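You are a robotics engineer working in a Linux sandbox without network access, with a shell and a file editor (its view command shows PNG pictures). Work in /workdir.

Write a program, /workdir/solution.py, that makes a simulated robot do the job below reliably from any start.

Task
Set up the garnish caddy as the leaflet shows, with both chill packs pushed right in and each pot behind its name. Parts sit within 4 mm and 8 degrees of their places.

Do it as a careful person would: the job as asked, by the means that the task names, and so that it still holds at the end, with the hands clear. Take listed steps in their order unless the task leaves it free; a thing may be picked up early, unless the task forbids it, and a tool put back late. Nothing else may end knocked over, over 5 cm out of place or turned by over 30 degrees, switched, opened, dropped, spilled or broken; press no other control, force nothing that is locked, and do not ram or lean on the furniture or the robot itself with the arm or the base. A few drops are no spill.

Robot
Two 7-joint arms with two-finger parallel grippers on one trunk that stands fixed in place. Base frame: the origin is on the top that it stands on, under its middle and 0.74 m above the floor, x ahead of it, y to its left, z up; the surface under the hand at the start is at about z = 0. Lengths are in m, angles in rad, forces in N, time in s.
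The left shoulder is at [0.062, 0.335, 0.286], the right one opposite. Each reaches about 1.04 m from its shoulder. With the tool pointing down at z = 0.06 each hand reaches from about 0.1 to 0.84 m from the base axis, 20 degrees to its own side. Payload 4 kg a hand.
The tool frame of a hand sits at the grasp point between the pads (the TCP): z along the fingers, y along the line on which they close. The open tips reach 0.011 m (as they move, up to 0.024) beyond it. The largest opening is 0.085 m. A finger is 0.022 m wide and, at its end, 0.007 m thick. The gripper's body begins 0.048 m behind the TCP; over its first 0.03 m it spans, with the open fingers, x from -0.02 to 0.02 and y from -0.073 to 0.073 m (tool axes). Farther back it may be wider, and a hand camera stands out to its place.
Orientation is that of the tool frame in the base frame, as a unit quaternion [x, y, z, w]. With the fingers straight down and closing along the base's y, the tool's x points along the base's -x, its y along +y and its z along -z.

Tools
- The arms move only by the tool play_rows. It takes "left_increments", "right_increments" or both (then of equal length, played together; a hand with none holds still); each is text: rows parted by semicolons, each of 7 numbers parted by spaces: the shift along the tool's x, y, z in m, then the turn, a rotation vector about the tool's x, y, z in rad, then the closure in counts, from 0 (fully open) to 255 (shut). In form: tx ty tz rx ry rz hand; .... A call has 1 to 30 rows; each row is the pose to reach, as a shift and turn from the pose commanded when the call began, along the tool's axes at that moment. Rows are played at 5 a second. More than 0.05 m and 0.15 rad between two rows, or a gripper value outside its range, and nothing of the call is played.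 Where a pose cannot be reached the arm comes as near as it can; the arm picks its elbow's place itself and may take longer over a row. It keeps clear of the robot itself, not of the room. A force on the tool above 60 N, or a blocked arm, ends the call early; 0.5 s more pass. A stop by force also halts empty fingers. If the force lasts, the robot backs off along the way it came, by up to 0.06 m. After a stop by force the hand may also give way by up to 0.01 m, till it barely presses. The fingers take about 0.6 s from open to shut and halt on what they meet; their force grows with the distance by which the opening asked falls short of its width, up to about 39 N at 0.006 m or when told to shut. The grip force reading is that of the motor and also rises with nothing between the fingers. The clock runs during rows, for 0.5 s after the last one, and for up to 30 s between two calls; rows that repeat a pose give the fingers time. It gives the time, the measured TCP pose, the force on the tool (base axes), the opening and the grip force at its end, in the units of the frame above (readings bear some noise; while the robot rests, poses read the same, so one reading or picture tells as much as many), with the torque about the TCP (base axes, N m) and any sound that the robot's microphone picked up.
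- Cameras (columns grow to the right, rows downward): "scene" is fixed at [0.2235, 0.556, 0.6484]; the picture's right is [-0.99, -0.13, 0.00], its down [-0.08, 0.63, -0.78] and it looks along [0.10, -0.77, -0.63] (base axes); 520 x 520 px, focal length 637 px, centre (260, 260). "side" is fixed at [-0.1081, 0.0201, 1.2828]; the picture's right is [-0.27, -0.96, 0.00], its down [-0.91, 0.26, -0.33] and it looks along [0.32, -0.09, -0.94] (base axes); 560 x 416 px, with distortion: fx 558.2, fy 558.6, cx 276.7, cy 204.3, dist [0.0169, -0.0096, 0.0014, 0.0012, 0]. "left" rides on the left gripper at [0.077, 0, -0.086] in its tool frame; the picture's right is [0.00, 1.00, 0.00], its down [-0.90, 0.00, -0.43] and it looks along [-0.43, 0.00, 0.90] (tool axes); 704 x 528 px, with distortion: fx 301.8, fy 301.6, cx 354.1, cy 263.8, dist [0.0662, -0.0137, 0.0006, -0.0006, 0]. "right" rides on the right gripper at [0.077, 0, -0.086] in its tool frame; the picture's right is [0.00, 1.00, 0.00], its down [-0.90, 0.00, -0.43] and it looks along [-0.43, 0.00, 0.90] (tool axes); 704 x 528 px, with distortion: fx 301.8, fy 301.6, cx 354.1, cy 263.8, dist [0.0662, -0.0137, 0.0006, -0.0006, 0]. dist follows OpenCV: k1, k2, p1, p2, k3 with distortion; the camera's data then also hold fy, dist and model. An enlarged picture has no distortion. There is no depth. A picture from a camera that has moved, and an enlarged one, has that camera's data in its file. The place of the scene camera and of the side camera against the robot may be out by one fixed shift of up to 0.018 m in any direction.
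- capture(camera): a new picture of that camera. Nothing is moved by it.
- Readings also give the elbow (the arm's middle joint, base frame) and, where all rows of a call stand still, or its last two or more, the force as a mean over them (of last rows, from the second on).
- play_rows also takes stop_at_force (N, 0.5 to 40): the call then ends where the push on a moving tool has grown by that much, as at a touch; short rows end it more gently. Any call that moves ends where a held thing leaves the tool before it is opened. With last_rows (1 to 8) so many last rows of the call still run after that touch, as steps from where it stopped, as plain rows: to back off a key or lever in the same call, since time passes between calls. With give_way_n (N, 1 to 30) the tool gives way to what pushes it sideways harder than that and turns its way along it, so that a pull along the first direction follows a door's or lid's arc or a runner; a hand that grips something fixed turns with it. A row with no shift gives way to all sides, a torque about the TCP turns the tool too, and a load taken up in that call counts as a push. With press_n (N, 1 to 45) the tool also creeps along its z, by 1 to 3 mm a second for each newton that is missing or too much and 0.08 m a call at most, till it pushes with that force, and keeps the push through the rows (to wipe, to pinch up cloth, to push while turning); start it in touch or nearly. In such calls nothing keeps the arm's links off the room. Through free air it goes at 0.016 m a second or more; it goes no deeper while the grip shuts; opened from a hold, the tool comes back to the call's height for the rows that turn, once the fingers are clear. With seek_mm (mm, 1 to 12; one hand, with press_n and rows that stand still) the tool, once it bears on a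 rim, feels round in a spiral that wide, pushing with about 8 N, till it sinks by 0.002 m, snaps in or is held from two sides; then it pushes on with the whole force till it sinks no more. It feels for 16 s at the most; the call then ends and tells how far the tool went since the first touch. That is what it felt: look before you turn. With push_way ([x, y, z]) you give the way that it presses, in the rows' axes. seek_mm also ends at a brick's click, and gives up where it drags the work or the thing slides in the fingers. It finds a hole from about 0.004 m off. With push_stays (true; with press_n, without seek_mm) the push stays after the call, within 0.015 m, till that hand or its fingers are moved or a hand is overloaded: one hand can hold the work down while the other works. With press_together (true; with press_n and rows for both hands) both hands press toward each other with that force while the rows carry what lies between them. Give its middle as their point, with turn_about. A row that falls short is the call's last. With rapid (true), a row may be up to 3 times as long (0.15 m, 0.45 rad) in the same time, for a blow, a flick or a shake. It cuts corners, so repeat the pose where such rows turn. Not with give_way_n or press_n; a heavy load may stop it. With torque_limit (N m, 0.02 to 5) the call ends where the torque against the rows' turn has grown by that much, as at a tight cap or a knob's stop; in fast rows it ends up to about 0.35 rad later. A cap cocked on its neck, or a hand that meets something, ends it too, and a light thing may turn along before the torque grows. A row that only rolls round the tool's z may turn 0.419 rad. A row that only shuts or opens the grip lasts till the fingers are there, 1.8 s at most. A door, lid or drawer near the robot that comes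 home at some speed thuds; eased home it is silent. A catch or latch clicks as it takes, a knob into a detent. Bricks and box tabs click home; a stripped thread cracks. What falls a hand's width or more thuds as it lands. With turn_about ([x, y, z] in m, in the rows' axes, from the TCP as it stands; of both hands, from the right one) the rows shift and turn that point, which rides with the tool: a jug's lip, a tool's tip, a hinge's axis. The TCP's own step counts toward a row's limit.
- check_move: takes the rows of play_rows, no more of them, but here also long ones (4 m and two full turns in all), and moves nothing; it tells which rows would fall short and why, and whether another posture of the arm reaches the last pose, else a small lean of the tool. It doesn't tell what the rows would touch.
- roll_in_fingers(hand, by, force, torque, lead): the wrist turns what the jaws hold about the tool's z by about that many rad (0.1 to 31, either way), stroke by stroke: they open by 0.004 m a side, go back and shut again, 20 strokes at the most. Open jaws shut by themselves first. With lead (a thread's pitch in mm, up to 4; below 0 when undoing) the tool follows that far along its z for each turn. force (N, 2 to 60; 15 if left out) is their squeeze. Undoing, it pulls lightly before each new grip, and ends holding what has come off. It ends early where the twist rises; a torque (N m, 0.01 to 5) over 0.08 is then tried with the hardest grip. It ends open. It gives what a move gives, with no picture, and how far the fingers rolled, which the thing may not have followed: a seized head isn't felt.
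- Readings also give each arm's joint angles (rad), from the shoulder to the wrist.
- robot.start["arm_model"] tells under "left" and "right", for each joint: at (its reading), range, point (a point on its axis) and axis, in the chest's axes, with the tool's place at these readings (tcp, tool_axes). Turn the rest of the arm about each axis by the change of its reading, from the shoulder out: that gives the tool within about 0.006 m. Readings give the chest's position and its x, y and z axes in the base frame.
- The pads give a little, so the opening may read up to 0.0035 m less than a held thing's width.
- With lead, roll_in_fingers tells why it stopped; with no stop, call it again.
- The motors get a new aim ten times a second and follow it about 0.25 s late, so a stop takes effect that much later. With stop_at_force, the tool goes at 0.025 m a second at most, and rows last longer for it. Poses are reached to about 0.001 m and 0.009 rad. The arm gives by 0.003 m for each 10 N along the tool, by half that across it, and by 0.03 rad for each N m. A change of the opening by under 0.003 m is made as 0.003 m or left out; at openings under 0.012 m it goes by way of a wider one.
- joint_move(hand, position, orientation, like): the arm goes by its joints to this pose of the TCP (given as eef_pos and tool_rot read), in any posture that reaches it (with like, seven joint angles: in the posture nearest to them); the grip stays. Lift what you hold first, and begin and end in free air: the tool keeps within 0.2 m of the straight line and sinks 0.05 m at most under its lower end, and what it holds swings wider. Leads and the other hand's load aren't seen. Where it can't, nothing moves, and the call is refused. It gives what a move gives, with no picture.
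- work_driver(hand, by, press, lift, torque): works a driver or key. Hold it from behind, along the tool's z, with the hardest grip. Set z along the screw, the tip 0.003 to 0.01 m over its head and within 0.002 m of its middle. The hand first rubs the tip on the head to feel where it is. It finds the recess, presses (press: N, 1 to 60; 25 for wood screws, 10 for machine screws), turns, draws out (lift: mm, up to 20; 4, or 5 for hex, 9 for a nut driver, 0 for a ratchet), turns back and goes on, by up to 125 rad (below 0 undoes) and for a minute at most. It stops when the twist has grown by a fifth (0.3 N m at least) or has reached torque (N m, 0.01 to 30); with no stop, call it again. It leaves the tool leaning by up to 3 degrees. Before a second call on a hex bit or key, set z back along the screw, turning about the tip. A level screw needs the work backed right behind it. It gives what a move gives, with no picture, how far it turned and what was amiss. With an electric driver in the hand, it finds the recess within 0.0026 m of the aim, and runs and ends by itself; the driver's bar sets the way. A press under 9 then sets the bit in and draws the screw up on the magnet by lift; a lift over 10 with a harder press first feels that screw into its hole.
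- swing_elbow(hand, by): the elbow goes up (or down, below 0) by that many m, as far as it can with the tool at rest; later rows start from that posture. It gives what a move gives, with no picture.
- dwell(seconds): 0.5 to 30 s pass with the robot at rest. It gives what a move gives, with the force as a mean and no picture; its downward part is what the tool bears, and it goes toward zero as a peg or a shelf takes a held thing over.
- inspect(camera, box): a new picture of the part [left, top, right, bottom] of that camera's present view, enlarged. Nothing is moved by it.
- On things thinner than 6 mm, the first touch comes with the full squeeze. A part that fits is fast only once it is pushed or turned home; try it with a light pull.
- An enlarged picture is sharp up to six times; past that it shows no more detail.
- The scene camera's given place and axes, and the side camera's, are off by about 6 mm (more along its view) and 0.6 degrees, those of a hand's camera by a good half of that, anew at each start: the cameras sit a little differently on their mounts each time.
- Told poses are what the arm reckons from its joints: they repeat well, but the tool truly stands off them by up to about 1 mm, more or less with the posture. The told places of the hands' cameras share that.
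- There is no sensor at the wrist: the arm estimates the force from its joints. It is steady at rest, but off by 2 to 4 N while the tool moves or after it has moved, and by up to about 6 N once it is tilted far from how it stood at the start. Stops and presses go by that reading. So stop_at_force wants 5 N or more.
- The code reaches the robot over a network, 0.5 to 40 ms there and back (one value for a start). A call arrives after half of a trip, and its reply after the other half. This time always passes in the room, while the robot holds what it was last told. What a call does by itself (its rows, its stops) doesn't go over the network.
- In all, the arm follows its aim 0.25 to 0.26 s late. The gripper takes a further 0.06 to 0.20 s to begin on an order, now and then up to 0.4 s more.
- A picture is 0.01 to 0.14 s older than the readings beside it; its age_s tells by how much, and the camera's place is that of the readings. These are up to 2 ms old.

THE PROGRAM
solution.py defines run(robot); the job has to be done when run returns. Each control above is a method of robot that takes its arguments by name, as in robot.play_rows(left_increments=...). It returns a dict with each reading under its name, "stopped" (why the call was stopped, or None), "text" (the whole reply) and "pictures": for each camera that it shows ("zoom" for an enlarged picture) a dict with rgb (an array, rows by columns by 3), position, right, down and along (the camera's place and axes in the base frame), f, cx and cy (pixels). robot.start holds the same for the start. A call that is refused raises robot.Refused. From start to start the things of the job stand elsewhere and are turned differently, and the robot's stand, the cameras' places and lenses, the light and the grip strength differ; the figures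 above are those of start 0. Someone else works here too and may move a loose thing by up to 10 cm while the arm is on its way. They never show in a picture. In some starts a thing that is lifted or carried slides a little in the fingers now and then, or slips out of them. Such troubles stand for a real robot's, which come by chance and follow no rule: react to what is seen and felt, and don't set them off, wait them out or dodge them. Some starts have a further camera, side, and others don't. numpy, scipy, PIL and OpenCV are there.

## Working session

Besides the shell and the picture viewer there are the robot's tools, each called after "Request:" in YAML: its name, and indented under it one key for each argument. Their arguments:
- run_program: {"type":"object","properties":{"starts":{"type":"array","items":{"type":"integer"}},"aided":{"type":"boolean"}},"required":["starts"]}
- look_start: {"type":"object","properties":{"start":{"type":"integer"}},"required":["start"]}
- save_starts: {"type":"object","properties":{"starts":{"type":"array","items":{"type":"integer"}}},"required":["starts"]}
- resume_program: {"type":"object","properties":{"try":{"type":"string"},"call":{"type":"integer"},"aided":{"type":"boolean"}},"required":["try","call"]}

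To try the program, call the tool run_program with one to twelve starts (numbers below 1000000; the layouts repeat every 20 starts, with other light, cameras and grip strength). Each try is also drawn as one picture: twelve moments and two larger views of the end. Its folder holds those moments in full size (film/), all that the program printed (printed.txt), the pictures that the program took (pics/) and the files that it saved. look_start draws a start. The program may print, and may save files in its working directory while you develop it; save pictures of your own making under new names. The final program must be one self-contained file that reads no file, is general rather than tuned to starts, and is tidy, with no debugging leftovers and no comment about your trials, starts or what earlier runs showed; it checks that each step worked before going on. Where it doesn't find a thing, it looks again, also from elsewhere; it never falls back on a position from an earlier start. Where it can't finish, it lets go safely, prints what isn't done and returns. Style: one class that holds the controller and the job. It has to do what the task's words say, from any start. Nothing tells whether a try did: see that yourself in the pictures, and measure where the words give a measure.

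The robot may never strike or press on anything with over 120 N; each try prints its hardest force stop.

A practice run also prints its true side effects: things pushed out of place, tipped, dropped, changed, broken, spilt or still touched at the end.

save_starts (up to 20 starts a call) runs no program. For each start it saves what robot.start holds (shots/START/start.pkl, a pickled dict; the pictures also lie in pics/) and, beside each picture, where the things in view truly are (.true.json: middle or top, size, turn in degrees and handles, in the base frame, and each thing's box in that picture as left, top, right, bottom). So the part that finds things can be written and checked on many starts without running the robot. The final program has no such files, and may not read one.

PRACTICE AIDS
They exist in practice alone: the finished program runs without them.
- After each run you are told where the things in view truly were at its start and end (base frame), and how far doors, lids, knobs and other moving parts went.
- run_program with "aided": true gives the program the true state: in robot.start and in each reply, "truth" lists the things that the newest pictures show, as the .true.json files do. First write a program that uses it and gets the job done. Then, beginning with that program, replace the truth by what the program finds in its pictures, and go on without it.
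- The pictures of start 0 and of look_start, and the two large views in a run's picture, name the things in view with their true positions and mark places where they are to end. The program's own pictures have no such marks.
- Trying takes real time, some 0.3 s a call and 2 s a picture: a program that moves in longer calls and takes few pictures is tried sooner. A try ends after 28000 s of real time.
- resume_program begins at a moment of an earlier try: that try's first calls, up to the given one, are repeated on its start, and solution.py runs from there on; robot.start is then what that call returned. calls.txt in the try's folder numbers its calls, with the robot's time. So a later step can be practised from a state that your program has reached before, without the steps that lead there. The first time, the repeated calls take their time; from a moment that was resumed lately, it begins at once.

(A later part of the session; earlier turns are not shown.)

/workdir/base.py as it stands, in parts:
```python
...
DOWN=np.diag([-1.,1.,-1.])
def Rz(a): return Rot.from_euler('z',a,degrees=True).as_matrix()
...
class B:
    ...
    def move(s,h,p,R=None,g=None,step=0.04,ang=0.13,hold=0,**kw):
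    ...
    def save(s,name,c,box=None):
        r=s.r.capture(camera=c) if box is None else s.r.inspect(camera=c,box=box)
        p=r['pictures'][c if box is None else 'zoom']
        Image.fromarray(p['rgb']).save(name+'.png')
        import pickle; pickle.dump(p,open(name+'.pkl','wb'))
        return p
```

Request:
run_program:
  starts: [0]

```text
start 0: the program ran to its end; ended at 31 s after 39 calls; force stops 0; side effects: pressed on window with the arm or base; picture: runs/004_start0/film.png
truly, at the start (base frame, m): chill pack middle [0.275, -0.332, 0.02], turned -94.0 degrees; chill pack middle [0.393, -0.334, 0.02], turned -86.0 degrees; divider middle [0.415, 0.125, 0.039], turned 0.0 degrees; divider middle [0.45, 0.125, 0.039], turned 0.0 degrees; divider middle [0.485, 0.125, 0.039], turned 0.0 degrees; cherry pot middle [0.335, 0.145, 0.037], turned -80.0 degrees; olive pot middle [0.257, 0.042, 0.037], turned -56.0 degrees; lemon pot middle [0.243, 0.145, 0.037], turned -85.0 degrees; onion pot middle [0.33, 0.067, 0.037], turned -98.0 degrees; clear hood middle [0.467, -0.085, 0.042], turned -88.0 degrees; pick cup middle [0.25, -0.161, 0.046], turned 166.0 degrees; caddy leaflet middle [0.625, -0.105, 0.133], turned -90.0 degrees; garnish caddy middle [0.36, -0.118, 0.04], turned -90.0 degrees; grey prep board middle [0.355, -0.105, 0.006], turned -90.0 degrees; divider block middle [0.45, 0.125, 0.022], turned -90.0 degrees
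truly, at the end (base frame, m): chill pack middle [0.275, -0.332, 0.02], turned -94.0 degrees; chill pack middle [0.393, -0.334, 0.02], turned -86.0 degrees; divider middle [0.415, 0.125, 0.039], turned 0.0 degrees; divider middle [0.45, 0.125, 0.039], turned 0.0 degrees; divider middle [0.485, 0.125, 0.039], turned 0.0 degrees; cherry pot middle [0.335, 0.145, 0.037], turned -80.0 degrees; olive pot middle [0.257, 0.042, 0.037], turned -56.0 degrees; lemon pot middle [0.243, 0.145, 0.037], turned -85.0 degrees; onion pot middle [0.33, 0.067, 0.037], turned -98.0 degrees; clear hood middle [0.467, -0.085, 0.042], turned -88.0 degrees; pick cup middle [0.25, -0.161, 0.046], turned 166.0 degrees; divider block middle [0.45, 0.125, 0.022], turned -90.0 degrees; garnish caddy middle [0.36, -0.118, 0.04], turned -90.0 degrees; grey prep board middle [0.355, -0.105, 0.006], turned -90.0 degrees; caddy leaflet middle [0.625, -0.105, 0.133], turned -90.0 degrees
move left [0.35 0.35 0.37] -> [0.3501 0.3495 0.3703] err [ 0.1 -0.5  0.3] ang [ 0.   -0.11  0.  ] F [1.6, 0.4, -0.9] w 0.0853 0.0 stop None t 3.9
move right [ 0.4746 -0.105   0.3137] -> [ 0.4741 -0.1061  0.3136] err [-0.5 -1.1 -0.1] ang [-0.15 -0.13 -0.21] F [1.2, 0.8, 1.4] w 0.0853 0.0 stop None t 6.5
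move right [ 0.2843 -0.105   0.1336] -> [ 0.2844 -0.1051  0.1337] err [ 0.1 -0.1  0.1] ang [0.18 0.12 0.19] F [1.3, 0.3, 1.2] w 0.0853 0.1 stop None t 10.8
move right [ 0.3018 -0.1     0.2055] -> [ 0.3017 -0.0994  0.206 ] err [-0.1  0.6  0.5] ang [0.11 0.08 0.02] F [0.1, -0.1, 0.4] w 0.0853 0.1 stop None t 14.2
move right [ 0.437 -0.095  0.154] -> [ 0.4373 -0.095   0.1535] err [ 0.3  0.  -0.5] ang [0. 0. 0.] F [0.4, -0.3, 0.6] w 0.0853 0.0 stop None t 15.7
move right [ 0.467 -0.33   0.114] -> [ 0.4511 -0.2161  0.1325] err [-15.9 113.9  18.5] ang [-0.23 -0.11  0.92] F [-0.2, -1.2, 0.0] w 0.0853 0.1 stop stopped in row 6 (right hand): the arm was blocked (upper arm on something outside); the commanded pose is now the measured one t 18.6
move right [ 0.327 -0.33   0.214] -> [ 0.4415 -0.2119  0.1353] err [114.5 118.1 -78.7] ang [0.11 0.46 2.52] F [-0.1, -1.8, 0.0] w 0.0853 0.0 stop stopped in row 2 (right hand): the arm was blocked (upper arm on something outside); the commanded pose is now the measured one t 20.3
move left [0.477 0.125 0.134] -> [0.4775 0.1256 0.1348] err [0.5 0.6 0.8] ang [0. 0. 0.] F [1.6, 0.5, 0.2] w 0.0853 0.1 stop None t 24.6
c3b -6 is not a number from 0 to 528
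move left [0.477 0.3   0.134] -> [0.4766 0.2991 0.1325] err [-0.4 -0.9 -1.5] ang [0. 0. 0.] F [-0.9, 0.7, -0.4] w 0.0853 0.0 stop None t 27.5
move left [0.45   0.1847 0.1436] -> [0.4575 0.2144 0.1448] err [ 7.5 29.7  1.2] ang [ 8.47  7.8  20.53] F [-0.6, 0.3, 1.6] w 0.0853 0.1 stop stopped in row 12 (left hand): the arm was blocked (upper arm on something outside); the commanded pose is now the measured one t 30.8
```

View /workdir/runs/004_start0/film.png

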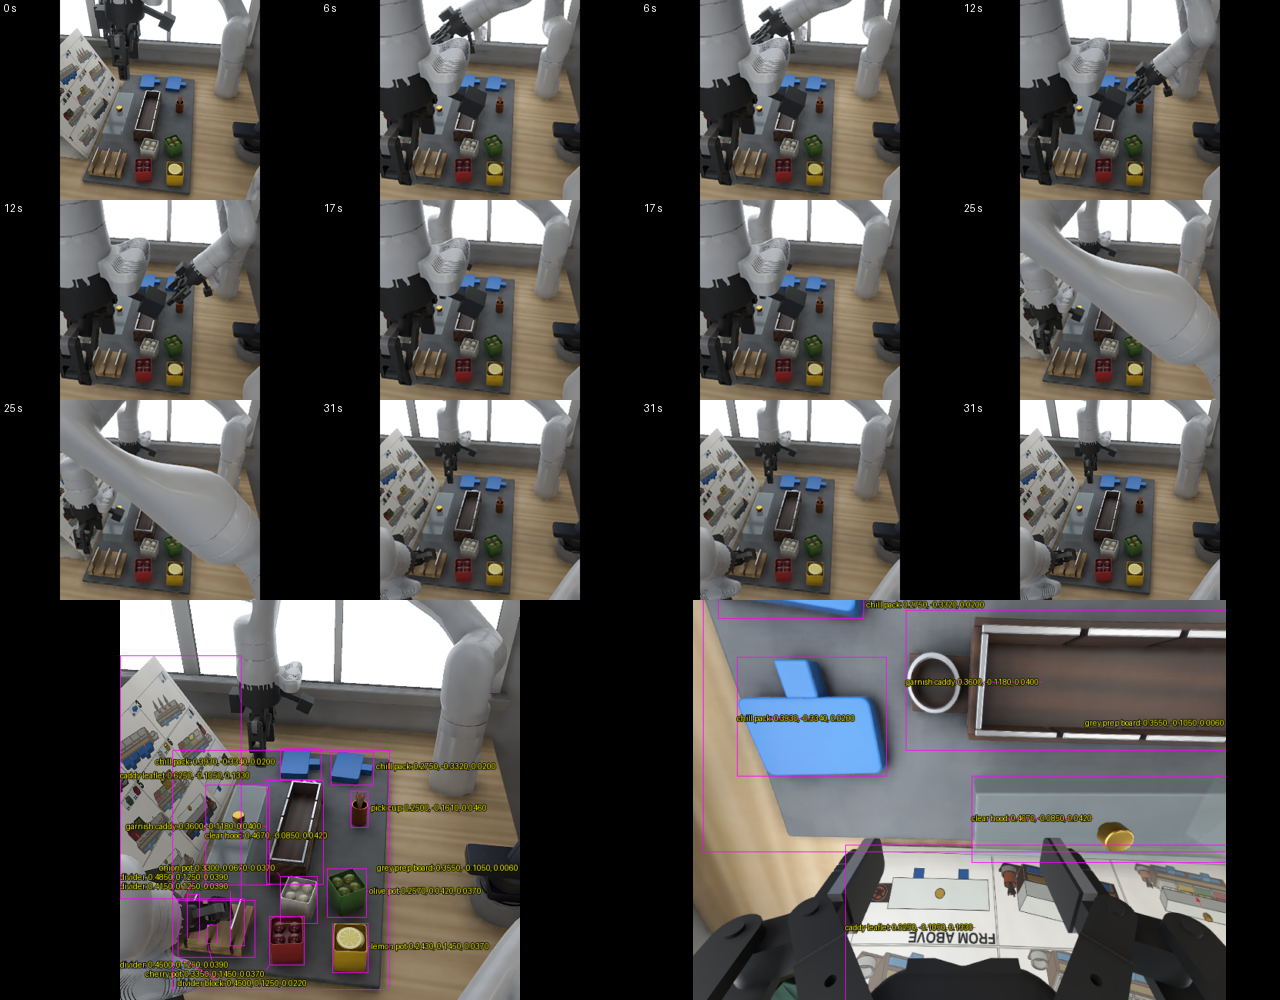

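```bash
cd /workdir; cat > tmp/m.py <<'E'
import pickle,numpy as np,cv2
from PIL import Image
ims=[]
for i in range(20):
    s=pickle.load(open(f'shots/{i}/start.pkl','rb'))
    ims.append(cv2.resize(s['pictures']['side']['rgb'],(490,364),interpolation=cv2.INTER_AREA))
    print(i,s['left_elbow'],s['right_elbow'],s['left_joint angles'],s['right_joint angles'])
Image.fromarray(np.vstack([np.hstack(ims[r*4:r*4+4]) for r in range(5)])).save('tmp/m.png')
E
python3 tmp/m.py
```

```text
0 [0.12, 0.3191, 0.7019] [0.2578, -0.411, 0.6479] [0.284, 0.152, -0.405, 1.482, 0.061, 1.518, 2.452] [-0.349, 0.545, -0.967, 1.497, 0.454, 1.339, 2.487]
1 [0.2459, 0.376, 0.6612] [0.2139, -0.3309, 0.677] [-0.204, 0.482, -0.728, 1.48, 0.325, 1.304, 2.587] [0.037, 0.384, -0.677, 1.44, 0.241, 1.401, 2.423]
2 [0.2621, 0.456, 0.633] [0.189, -0.358, 0.685] [-0.515, 0.614, -1.262, 1.475, 0.585, 1.473, 2.396] [-0.159, 0.33, -0.778, 1.585, 0.236, 1.325, 2.489]
3 [0.1429, 0.3451, 0.6979] [0.1721, -0.3642, 0.69] [-0.099, 0.209, -0.529, 1.689, 0.11, 1.272, 2.691] [-0.229, 0.293, -0.815, 1.567, 0.216, 1.374, 2.534]
4 [0.124, 0.3191, 0.702] [0.234, -0.467, 0.6439] [0.258, 0.161, -0.438, 1.539, 0.068, 1.459, 2.442] [-0.623, 0.569, -1.285, 1.524, 0.548, 1.457, 2.461]
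5 [0.234, 0.4689, 0.643] [0.2062, -0.3399, 0.6798] [-0.632, 0.571, -1.093, 1.463, 0.508, 1.412, 2.669] [-0.024, 0.363, -0.663, 1.597, 0.234, 1.26, 2.464]
6 [0.088, 0.332, 0.706] [0.2011, -0.335, 0.6819] [0.141, 0.073, -0.45, 1.578, 0.033, 1.496, 2.546] [0.012, 0.349, -0.642, 1.496, 0.211, 1.367, 2.473]
7 [0.185, 0.417, 0.678] [0.166, -0.3939, 0.6878] [-0.545, 0.384, -1.22, 1.653, 0.367, 1.367, 2.412] [-0.471, 0.311, -1.103, 1.532, 0.278, 1.468, 2.501]
8 [0.101, 0.3532, 0.7041] [0.225, -0.3141, 0.6731] [-0.361, 0.12, -0.71, 1.56, 0.079, 1.491, 2.791] [0.136, 0.412, -0.576, 1.478, 0.227, 1.319, 2.412]
9 [0.2359, 0.3961, 0.6619] [0.1319, -0.308, 0.7] [-0.319, 0.475, -0.846, 1.494, 0.36, 1.335, 2.585] [0.372, 0.183, -0.347, 1.45, 0.063, 1.518, 2.424]
10 [0.145, 0.358, 0.6971] [0.2172, -0.314, 0.6759] [-0.236, 0.223, -0.7, 1.663, 0.148, 1.309, 2.649] [0.141, 0.391, -0.569, 1.408, 0.209, 1.401, 2.431]
11 [0.1509, 0.336, 0.6971] [0.2162, -0.331, 0.6769] [0.003, 0.223, -0.496, 1.461, 0.106, 1.484, 2.646] [0.038, 0.389, -0.644, 1.532, 0.237, 1.3, 2.431]
12 [0.274, 0.443, 0.6299] [0.1861, -0.3609, 0.6862] [-0.447, 0.627, -1.22, 1.442, 0.585, 1.475, 2.377] [-0.187, 0.325, -0.796, 1.6, 0.236, 1.316, 2.499]
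13 [0.167, 0.3369, 0.693] [0.202, -0.3451, 0.682] [-0.005, 0.265, -0.504, 1.653, 0.133, 1.26, 2.616] [-0.059, 0.356, -0.681, 1.625, 0.234, 1.243, 2.477]
14 [0.122, 0.3349, 0.7019] [0.1901, -0.363, 0.685] [0.017, 0.154, -0.365, 1.569, 0.054, 1.428, 2.756] [-0.19, 0.335, -0.862, 1.466, 0.253, 1.457, 2.468]
15 [0.089, 0.3321, 0.706] [0.197, -0.3602, 0.683] [0.141, 0.073, -0.45, 1.59, 0.031, 1.485, 2.546] [-0.164, 0.349, -0.799, 1.604, 0.257, 1.297, 2.466]
16 [0.214, 0.3802, 0.6741] [0.1849, -0.356, 0.6869] [-0.26, 0.407, -1.052, 1.428, 0.353, 1.508, 2.363] [-0.15, 0.319, -0.771, 1.538, 0.223, 1.379, 2.505]
17 [0.2009, 0.4461, 0.6651] [0.1111, -0.3281, 0.7041] [-0.628, 0.464, -1.447, 1.571, 0.463, 1.515, 2.311] [0.159, 0.127, -0.506, 1.522, 0.063, 1.508, 2.475]
18 [0.2138, 0.376, 0.6751] [0.19, -0.363, 0.685] [-0.244, 0.401, -0.695, 1.431, 0.257, 1.4, 2.69] [-0.197, 0.333, -0.805, 1.634, 0.25, 1.281, 2.489]
19 [0.1999, 0.333, 0.682] [0.2432, -0.403, 0.6579] [0.024, 0.349, -0.607, 1.552, 0.204, 1.306, 2.485] [-0.337, 0.499, -0.951, 1.4, 0.401, 1.443, 2.538]
```

View /workdir/tmp/m.png

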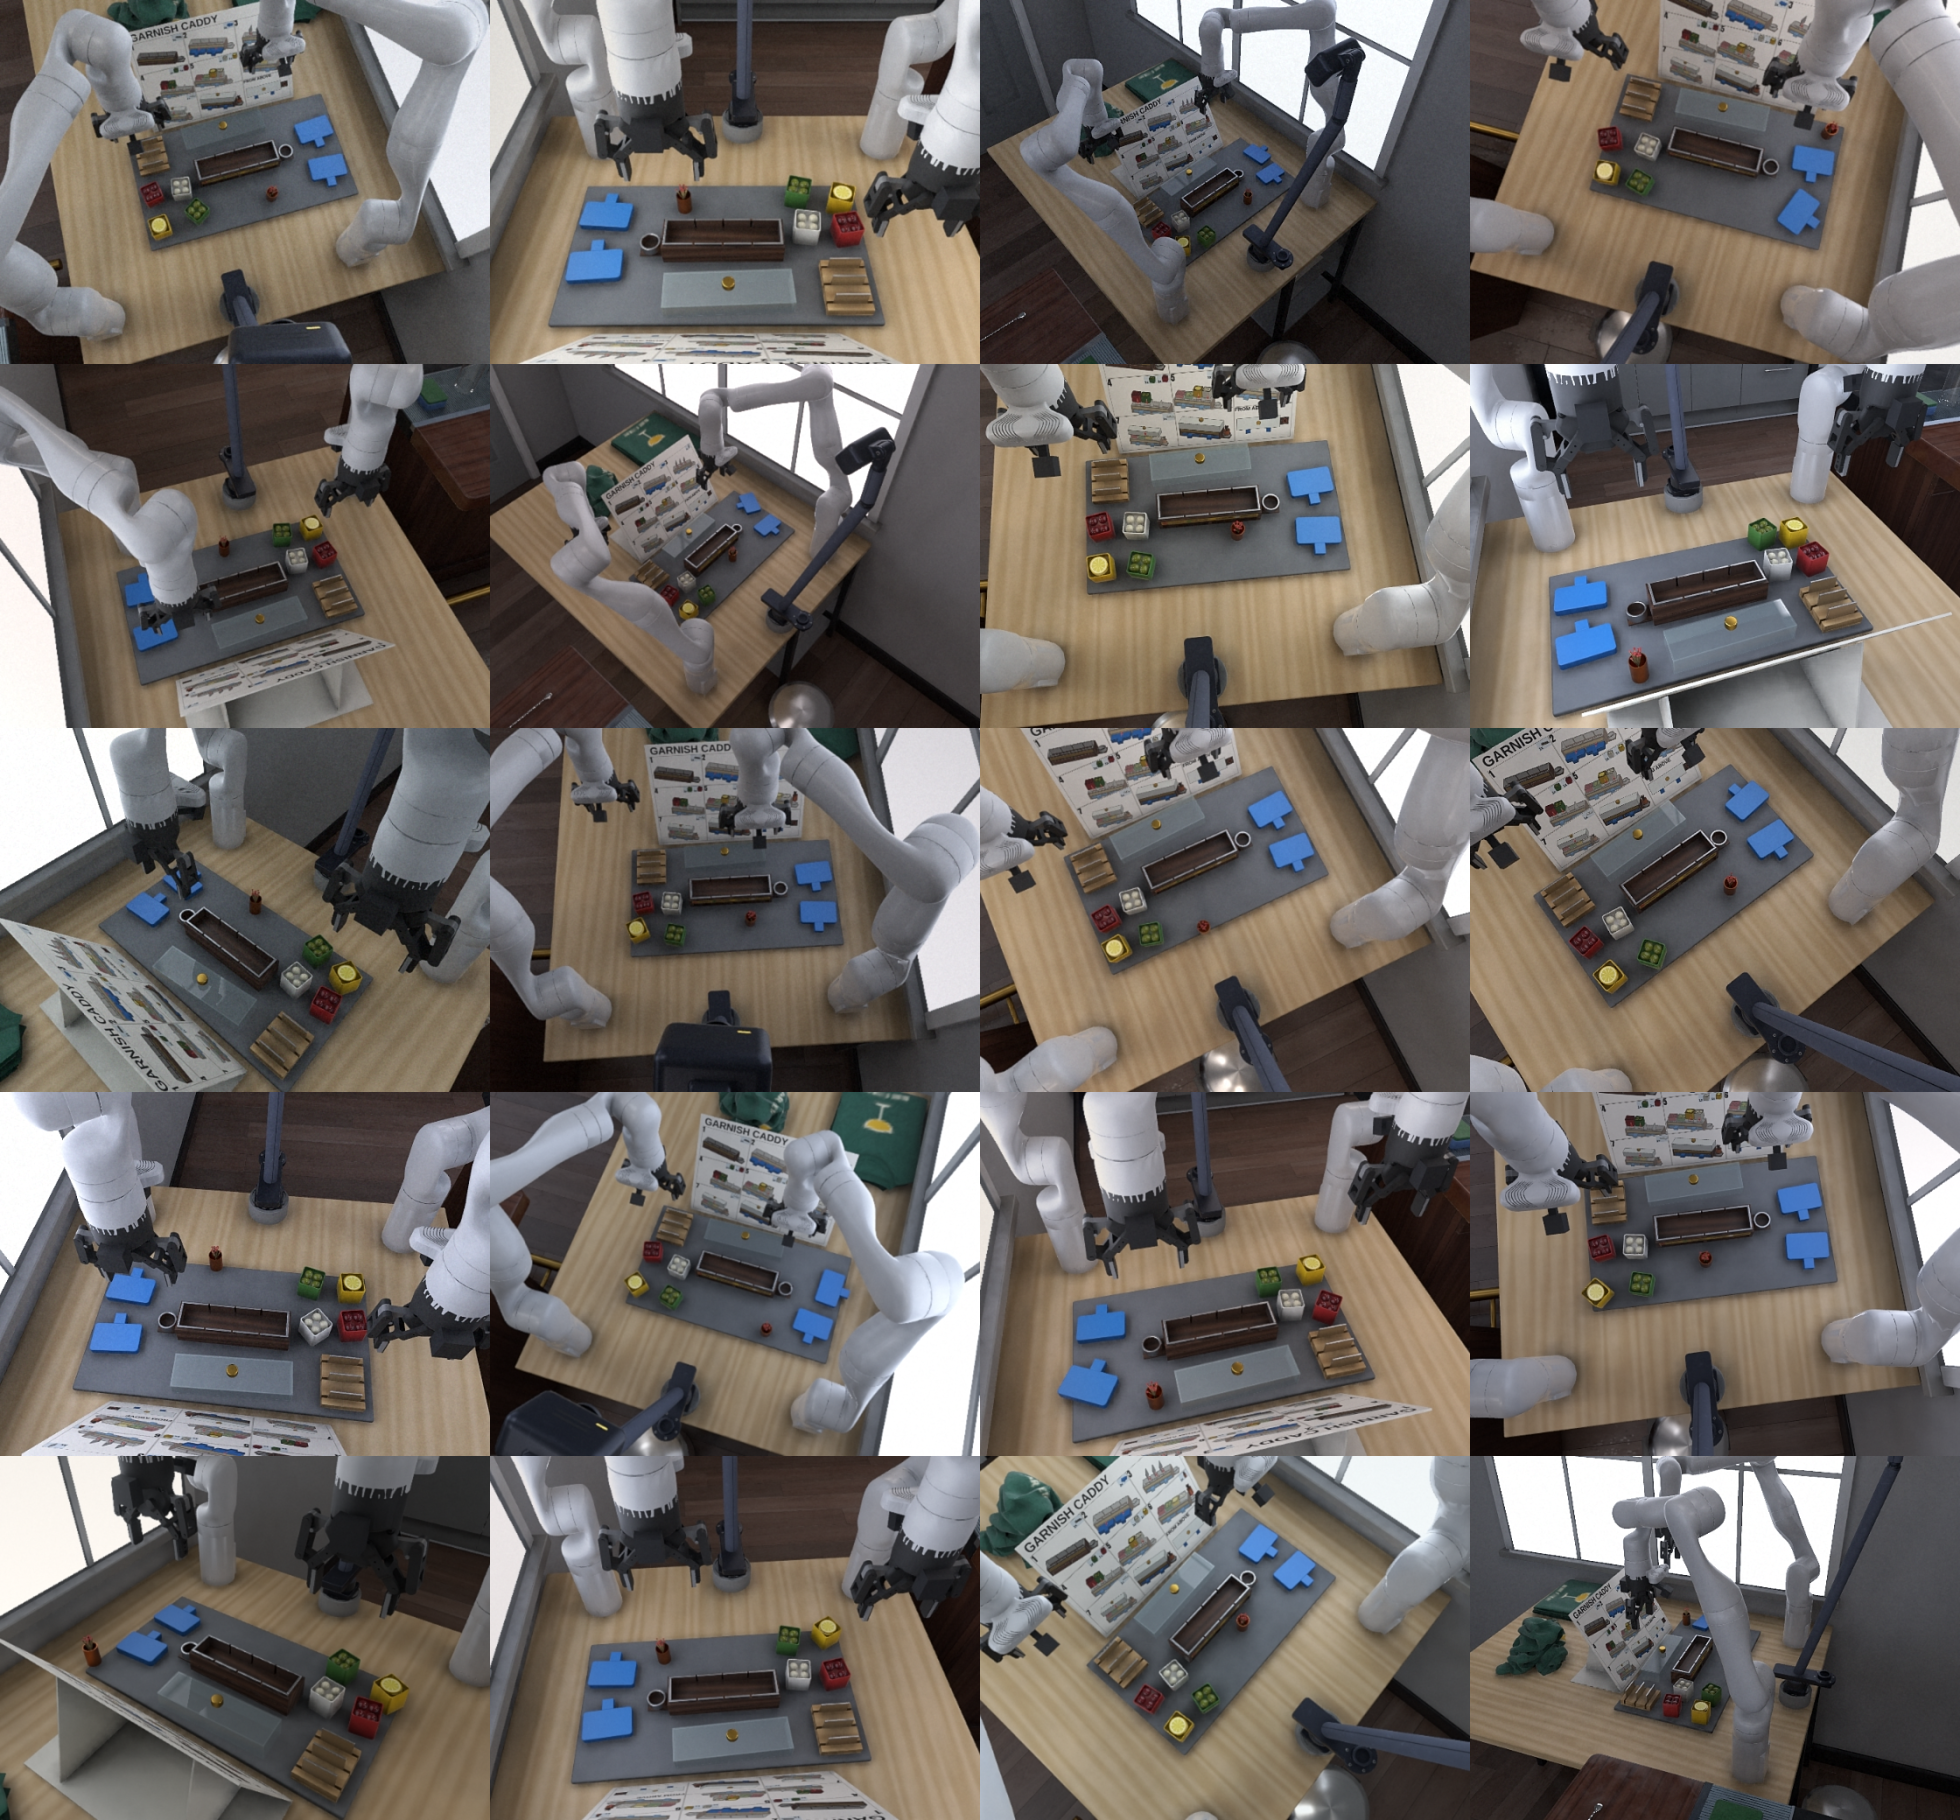

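```bash
cd /workdir; cat > tmp/mont.py <<'E'
import sys
from PIL import Image
# usage: mont.py dir cols rot names...
d,cols,rot=sys.argv[1],int(sys.argv[2]),int(sys.argv[3]); a=[Image.open(d+'/'+n+'.png').convert('RGB').rotate(rot) for n in sys.argv[4:]]
w=max(x.width for x in a);h=max(x.height for x in a)
W=Image.new('RGB',(w*cols,h*((len(a)+cols-1)//cols)))
for i,x in enumerate(a): W.paste(x,((i%cols)*w,(i//cols)*h))
W.save('/workdir/tmp/m.png')
E
python3 tmp/mont.py runs/004_start0 3 180 leaf01 leaf02 leaf10 leaf20 leaf21 leaf22; cp tmp/m.png tmp/m1.png;  python3 tmp/mont.py runs/004_start0 3 180 c0a c0b c0c c1a c1b c1c c0d c0e c3a
```

```text
(no output)
```

View /workdir/tmp/m1.png

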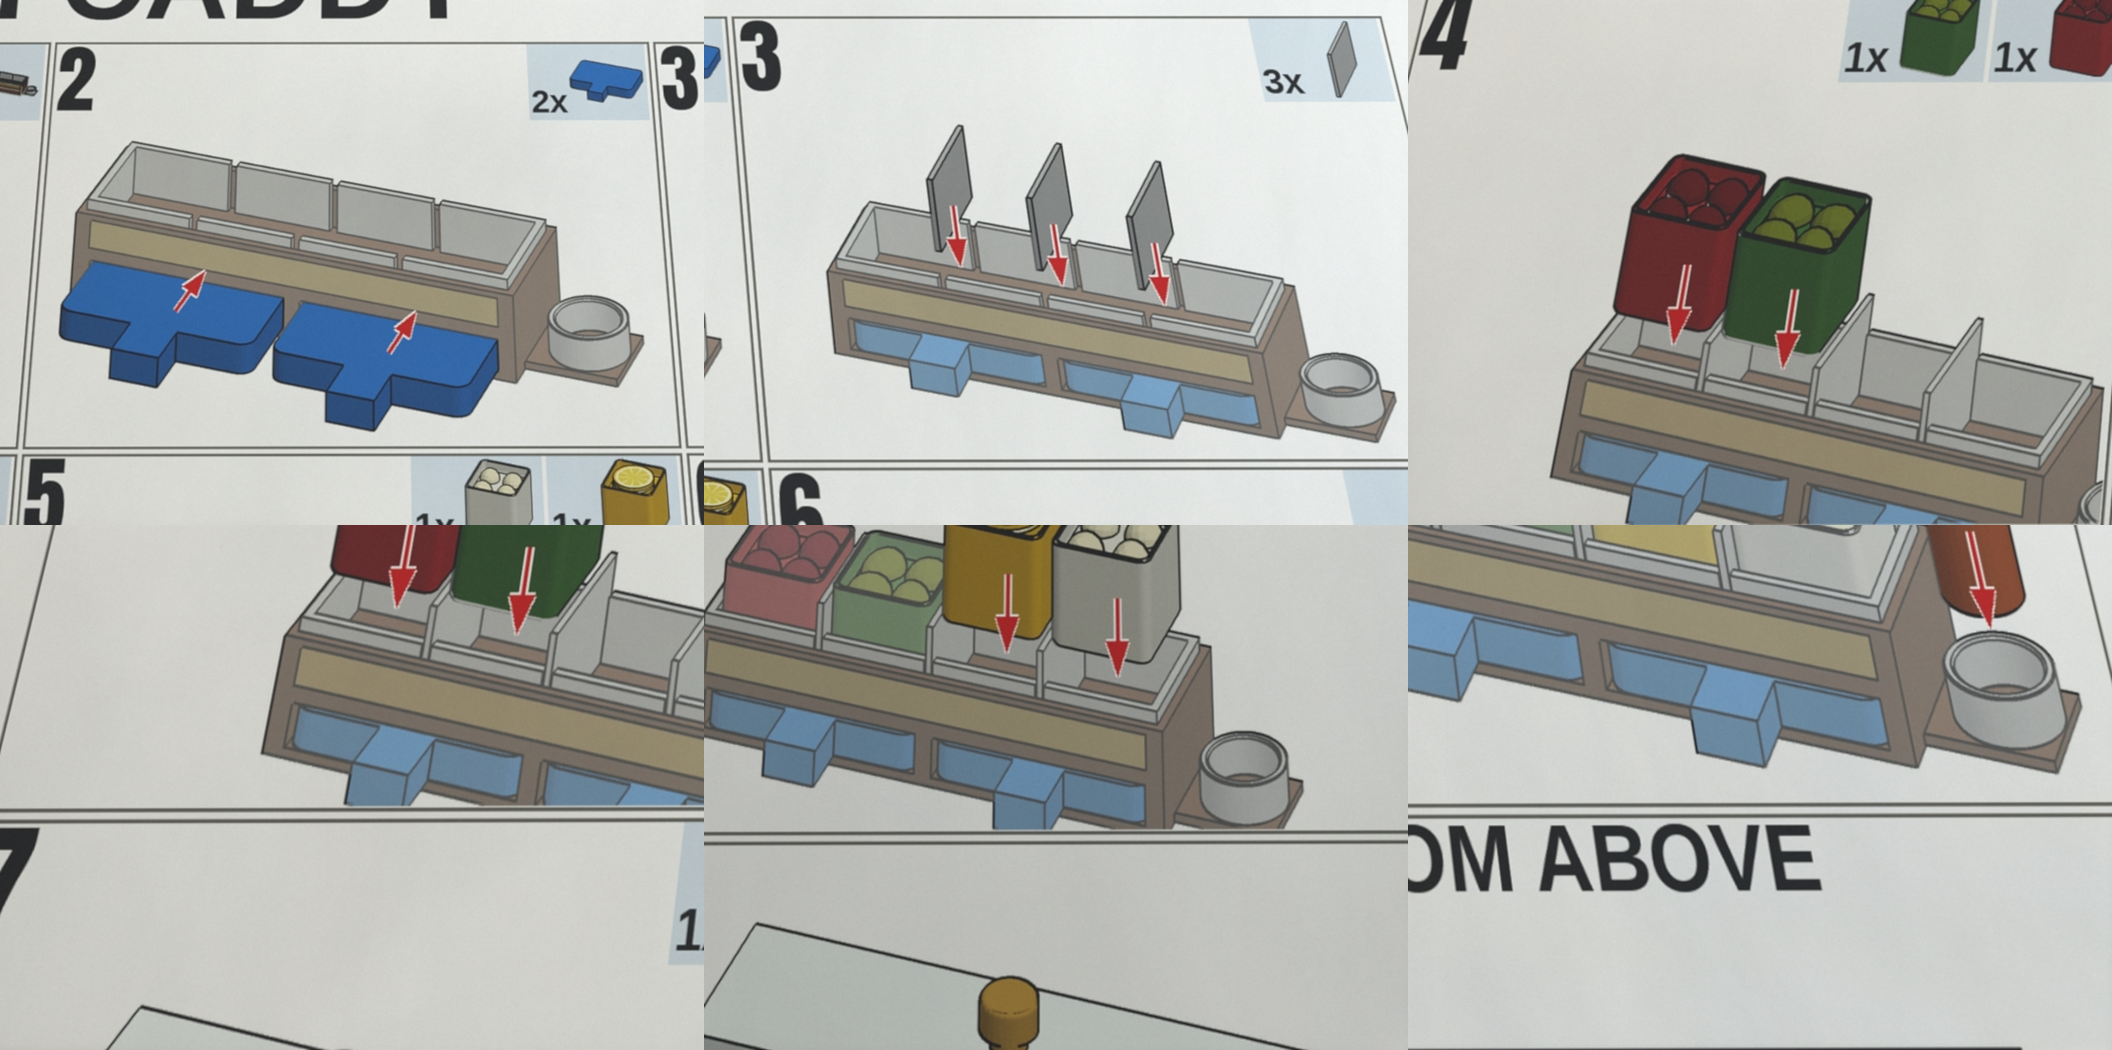

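View /workdir/tmp/m.png

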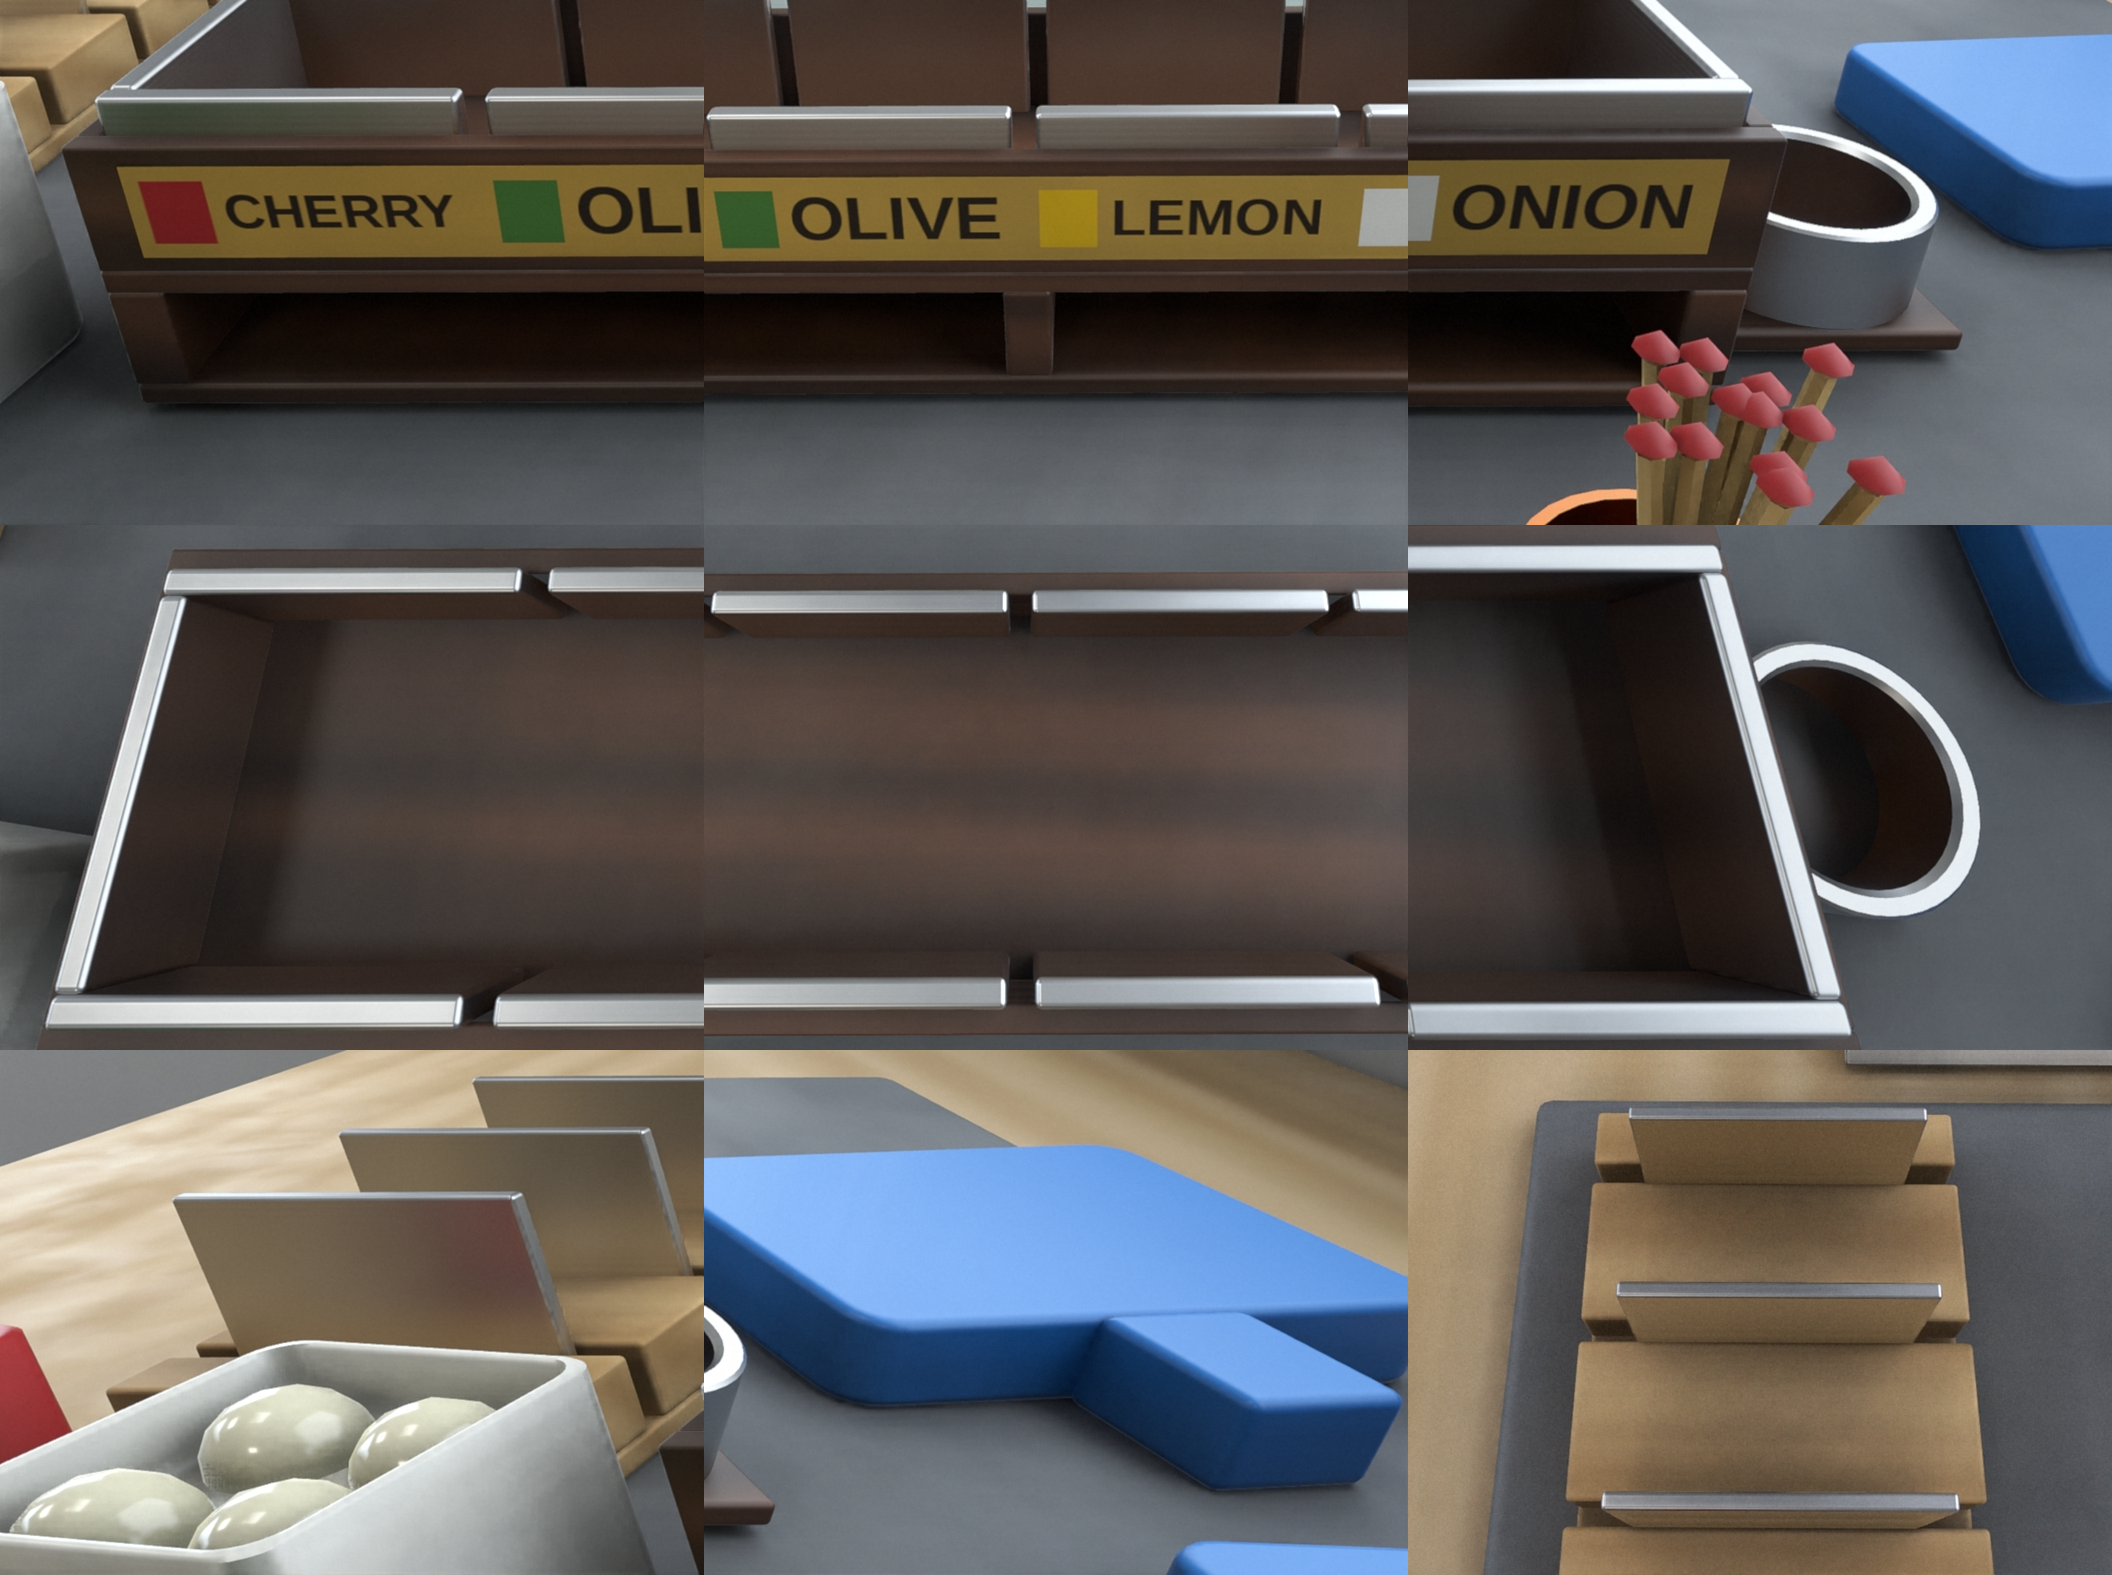

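```bash
cd /workdir; cat > kin.py <<'E'
class Arm:
    def __init__(s,start,h):
        m=start['arm_model'][h]
        s.q0=np.array(m['at']); s.lim=np.array(m['range']); C=np.array(start['chest axes']).T; c=np.array(start['chest position'])
        s.pt=np.array(m['point'])@C.T+c; s.ax=np.array(m['axis'])@C.T; s.ax/=np.linalg.norm(s.ax,axis=1)[:,None]
        s.tcp=C@np.array(m['tcp'])+c; s.R=Rot.from_matrix(C@np.array(m['tool_axes']).T).as_matrix()
    def fk(s,q):
        R=np.eye(3);t=np.zeros(3);P=[];A=[]
        for i in range(7):
            P.append(R@s.pt[i]+t);A.append(R@s.ax[i])
            Q=cv2.Rodrigues(s.ax[i]*(q[i]-s.q0[i]))[0]
            t=t+R@(s.pt[i]-Q@s.pt[i]);R=R@Q
        return R@s.tcp+t,R@s.R,np.array(P),np.array(A)
    def ik(s,p,R,q,q3=0.):
        q=np.array(q,float);q[2]=q3;idx=[0,1,3,4,5,6]
        for _ in range(60):
            x,Q,P,A=s.fk(q)
            e=np.r_[p-x,cv2.Rodrigues(R@Q.T)[0].ravel()]
            if np.abs(e).max()<1e-5: break
            J=np.vstack([np.cross(A,x-P).T,A.T])[:,idx]
            d=J.T@np.linalg.solve(J@J.T+1e-5*np.eye(6),e); q[idx]+=d*min(1,0.4/np.abs(d).max())
        return q,np.abs(e).max()
E
cat > e2.py <<'E'
def run(robot):
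    b=B(robot)
    A={h:Arm(robot.start,h) for h in('left','right')}
    def show(h,tag):
        print(tag,h,'t',b.last['t'],'el',b.last[h+'_elbow'],'q',b.last[h+'_joint angles'],b.last['stopped'])
    def jm(h,p,yaw,q3=0):
        R=Rz(yaw)@DOWN; sg=1 if h=='right' else -1
        hd=np.arctan2(p[1]+0.335*sg,p[0]-0.06)
        q,e=A[h].ik(np.array(p),R,[sg*hd,0.3,0,1.7,0,1.1,np.pi+sg*(np.radians(yaw)-hd)],q3)
        print('ik',q.round(2),e)
        b.last=robot.joint_move(hand=h,position=list(p),orientation=Rot.from_matrix(R).as_quat().tolist(),like=q.tolist()); show(h,'jm')
        print(b.last[h+'_eef_pos'],b.last['text'].split('\n')[0])
    import io,contextlib
    def mv(h,p,yaw):
        with contextlib.redirect_stdout(io.StringIO()): b.move(h,p,Rz(yaw)@DOWN)
        show(h,f'mv {p} {yaw}')
    jm('left',[0.3,0.33,0.3],90)
    jm('right',[0.33,-0.2,0.25],-30)
    mv('right',[0.33,-0.1,0.2],0)
    mv('right',[0.28,-0.05,0.12],0)
    mv('right',[0.28,-0.16,0.12],0)
    mv('right',[0.25,-0.33,0.15],-20)
    mv('right',[0.25,-0.33,0.15],-150)
    mv('right',[0.18,-0.33,0.10],-180)
    mv('right',[0.42,-0.38,0.10],-180)
    mv('right',[0.42,-0.1,0.2],-180)
    mv('right',[0.15,-0.1,0.15],-180)
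    mv('right',[0.15,-0.1,0.15],-90)
    mv('right',[0.35,-0.1,0.2],-90)
    mv('right',[0.35,-0.1,0.2],0)
    mv('right',[0.3,-0.33,0.3],-90)
    mv('left',[0.45,0.125,0.15],90)
    mv('left',[0.36,-0.1,0.15],0)
    mv('left',[0.36,-0.1,0.15],90)
    mv('left',[0.36,-0.1,0.15],180)
    mv('left',[0.2,0.15,0.12],180)
    mv('left',[0.2,0.15,0.12],90)
    mv('left',[0.3,0.33,0.3],90)
E
cat base.py kin.py e2.py > solution.py
```

```text
(no output)
```

Request:
run_program:
  starts: [0]

```text
start 0: the program ran to its end; ended at 56 s after 22 calls; force stops 0; side effects: none; picture: runs/005_start0/film.png
truly, at the start (base frame, m): chill pack middle [0.275, -0.332, 0.02], turned -94.0 degrees; chill pack middle [0.393, -0.334, 0.02], turned -86.0 degrees; divider middle [0.415, 0.125, 0.039], turned 0.0 degrees; divider middle [0.45, 0.125, 0.039], turned 0.0 degrees; divider middle [0.485, 0.125, 0.039], turned 0.0 degrees; cherry pot middle [0.335, 0.145, 0.037], turned -80.0 degrees; olive pot middle [0.257, 0.042, 0.037], turned -56.0 degrees; lemon pot middle [0.243, 0.145, 0.037], turned -85.0 degrees; onion pot middle [0.33, 0.067, 0.037], turned -98.0 degrees; clear hood middle [0.467, -0.085, 0.042], turned -88.0 degrees; pick cup middle [0.25, -0.161, 0.046], turned 166.0 degrees; caddy leaflet middle [0.625, -0.105, 0.133], turned -90.0 degrees; garnish caddy middle [0.36, -0.118, 0.04], turned -90.0 degrees; grey prep board middle [0.355, -0.105, 0.006], turned -90.0 degrees; divider block middle [0.45, 0.125, 0.022], turned -90.0 degrees
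truly, at the end (base frame, m): chill pack middle [0.275, -0.332, 0.02], turned -94.0 degrees; chill pack middle [0.393, -0.334, 0.02], turned -86.0 degrees; divider middle [0.415, 0.125, 0.039], turned 0.0 degrees; divider middle [0.45, 0.125, 0.039], turned 0.0 degrees; divider middle [0.485, 0.125, 0.039], turned 0.0 degrees; cherry pot middle [0.335, 0.145, 0.037], turned -80.0 degrees; olive pot middle [0.257, 0.042, 0.037], turned -56.0 degrees; lemon pot middle [0.243, 0.145, 0.037], turned -85.0 degrees; onion pot middle [0.33, 0.067, 0.037], turned -98.0 degrees; clear hood middle [0.467, -0.085, 0.042], turned -88.0 degrees; pick cup middle [0.25, -0.161, 0.046], turned 166.0 degrees; garnish caddy middle [0.36, -0.118, 0.04], turned -90.0 degrees; grey prep board middle [0.355, -0.105, 0.006], turned -90.0 degrees; divider block middle [0.45, 0.125, 0.022], turned -90.0 degrees; caddy leaflet middle [0.625, -0.105, 0.133], turned -90.0 degrees
1.087, 2.168] None
[0.33, -0.1997, 0.2501] t: 6.4
mv [0.33, -0.1, 0.2] 0 right t 8.0 el [0.15, -0.2809, 0.6939] q [0.548, 0.248, -0.188, 1.955, 0.054, 0.941, 2.381] None
mv [0.28, -0.05, 0.12] 0 right t 9.2 el [0.1813, -0.221, 0.6739] q [0.764, 0.401, -0.176, 2.072, 0.11, 0.679, 2.126] None
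mv [0.28, -0.16, 0.12] 0 right t 10.5 el [0.159, -0.285, 0.6921] q [0.48, 0.264, -0.201, 2.304, 0.089, 0.579, 2.4] None
mv [0.25, -0.33, 0.15] -20 right t 12.1 el [0.052, -0.336, 0.7071] q [0.03, -0.019, 0.038, 2.491, 0.0, 0.668, 2.798] None
mv [0.25, -0.33, 0.15] -150 right t 16.2 el [0.059, -0.335, 0.7068] q [0.009, -0.003, 0.01, 2.48, 0.003, 0.668, 0.524] None
mv [0.18, -0.33, 0.1] -180 right t 17.8 el [0.056, -0.3351, 0.707] q [0.007, -0.01, 0.009, 2.545, 0.002, 0.604, 0.408] None
mv [0.42, -0.38, 0.1] -180 right t 19.4 el [0.241, -0.346, 0.6649] q [-0.058, 0.445, 0.113, 2.077, -0.091, 0.627, 0.232] None
mv [0.42, -0.1, 0.2] -180 right t 21.7 el [0.193, -0.244, 0.6759] q [0.607, 0.384, 0.051, 1.745, -0.019, 1.011, -0.548] None
mv [0.15, -0.1, 0.15] -180 right t 23.6 el [0.0879, -0.291, 0.704] q [1.058, 0.117, -0.154, 2.347, 0.04, 0.677, -1.241] None
mv [0.15, -0.1, 0.15] -90 right t 26.7 el [0.102, -0.2909, 0.703] q [0.84, 0.141, -0.384, 2.327, 0.077, 0.691, 0.295] None
mv [0.35, -0.1, 0.2] -90 right t 28.6 el [0.161, -0.2762, 0.6909] q [0.539, 0.279, -0.155, 1.909, 0.051, 0.958, 0.853] None
mv [0.35, -0.1, 0.2] 0 right t 31.8 el [0.183, -0.302, 0.687] q [0.274, 0.312, -0.497, 1.906, 0.18, 0.96, 2.281] None
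mv [0.3, -0.33, 0.3] -90 right t 34.9 el [-0.0009, -0.3269, 0.7018] q [-0.133, -0.143, -0.11, 2.011, -0.014, 1.272, 1.6] None
mv [0.45, 0.125, 0.15] 90 left t 37.8 el [0.2471, 0.2661, 0.6571] q [0.358, 0.492, -0.176, 1.765, 0.105, 0.894, 0.991] None
mv [0.36, -0.1, 0.15] 0 left t 41.1 el [0.2851, 0.1692, 0.6032] q [0.644, 0.726, -0.56, 1.449, 0.414, 1.087, 1.861] None
mv [0.36, -0.1, 0.15] 90 left t 45.0 el [0.2341, 0.139, 0.618] q [0.855, 0.663, -0.175, 1.456, 0.12, 1.035, 0.513] None
mv [0.36, -0.1, 0.15] 180 left t 48.2 el [0.181, 0.1032, 0.6189] q [1.101, 0.653, 0.241, 1.464, -0.169, 1.044, -0.824] None
mv [0.2, 0.15, 0.12] 180 left t 50.5 el [0.0948, 0.271, 0.7009] q [1.114, 0.161, 0.241, 2.457, -0.077, 0.527, -0.806] None
mv [0.2, 0.15, 0.12] 90 left t 53.6 el [0.109, 0.279, 0.701] q [0.878, 0.168, -0.035, 2.443, 0.019, 0.532, 0.641] None
mv [0.3, 0.33, 0.3] 90 left t 55.7 el [0.0029, 0.3649, 0.701] q [0.466, -0.166, 0.405, 2.025, 0.061, 1.272, 1.484] None
```

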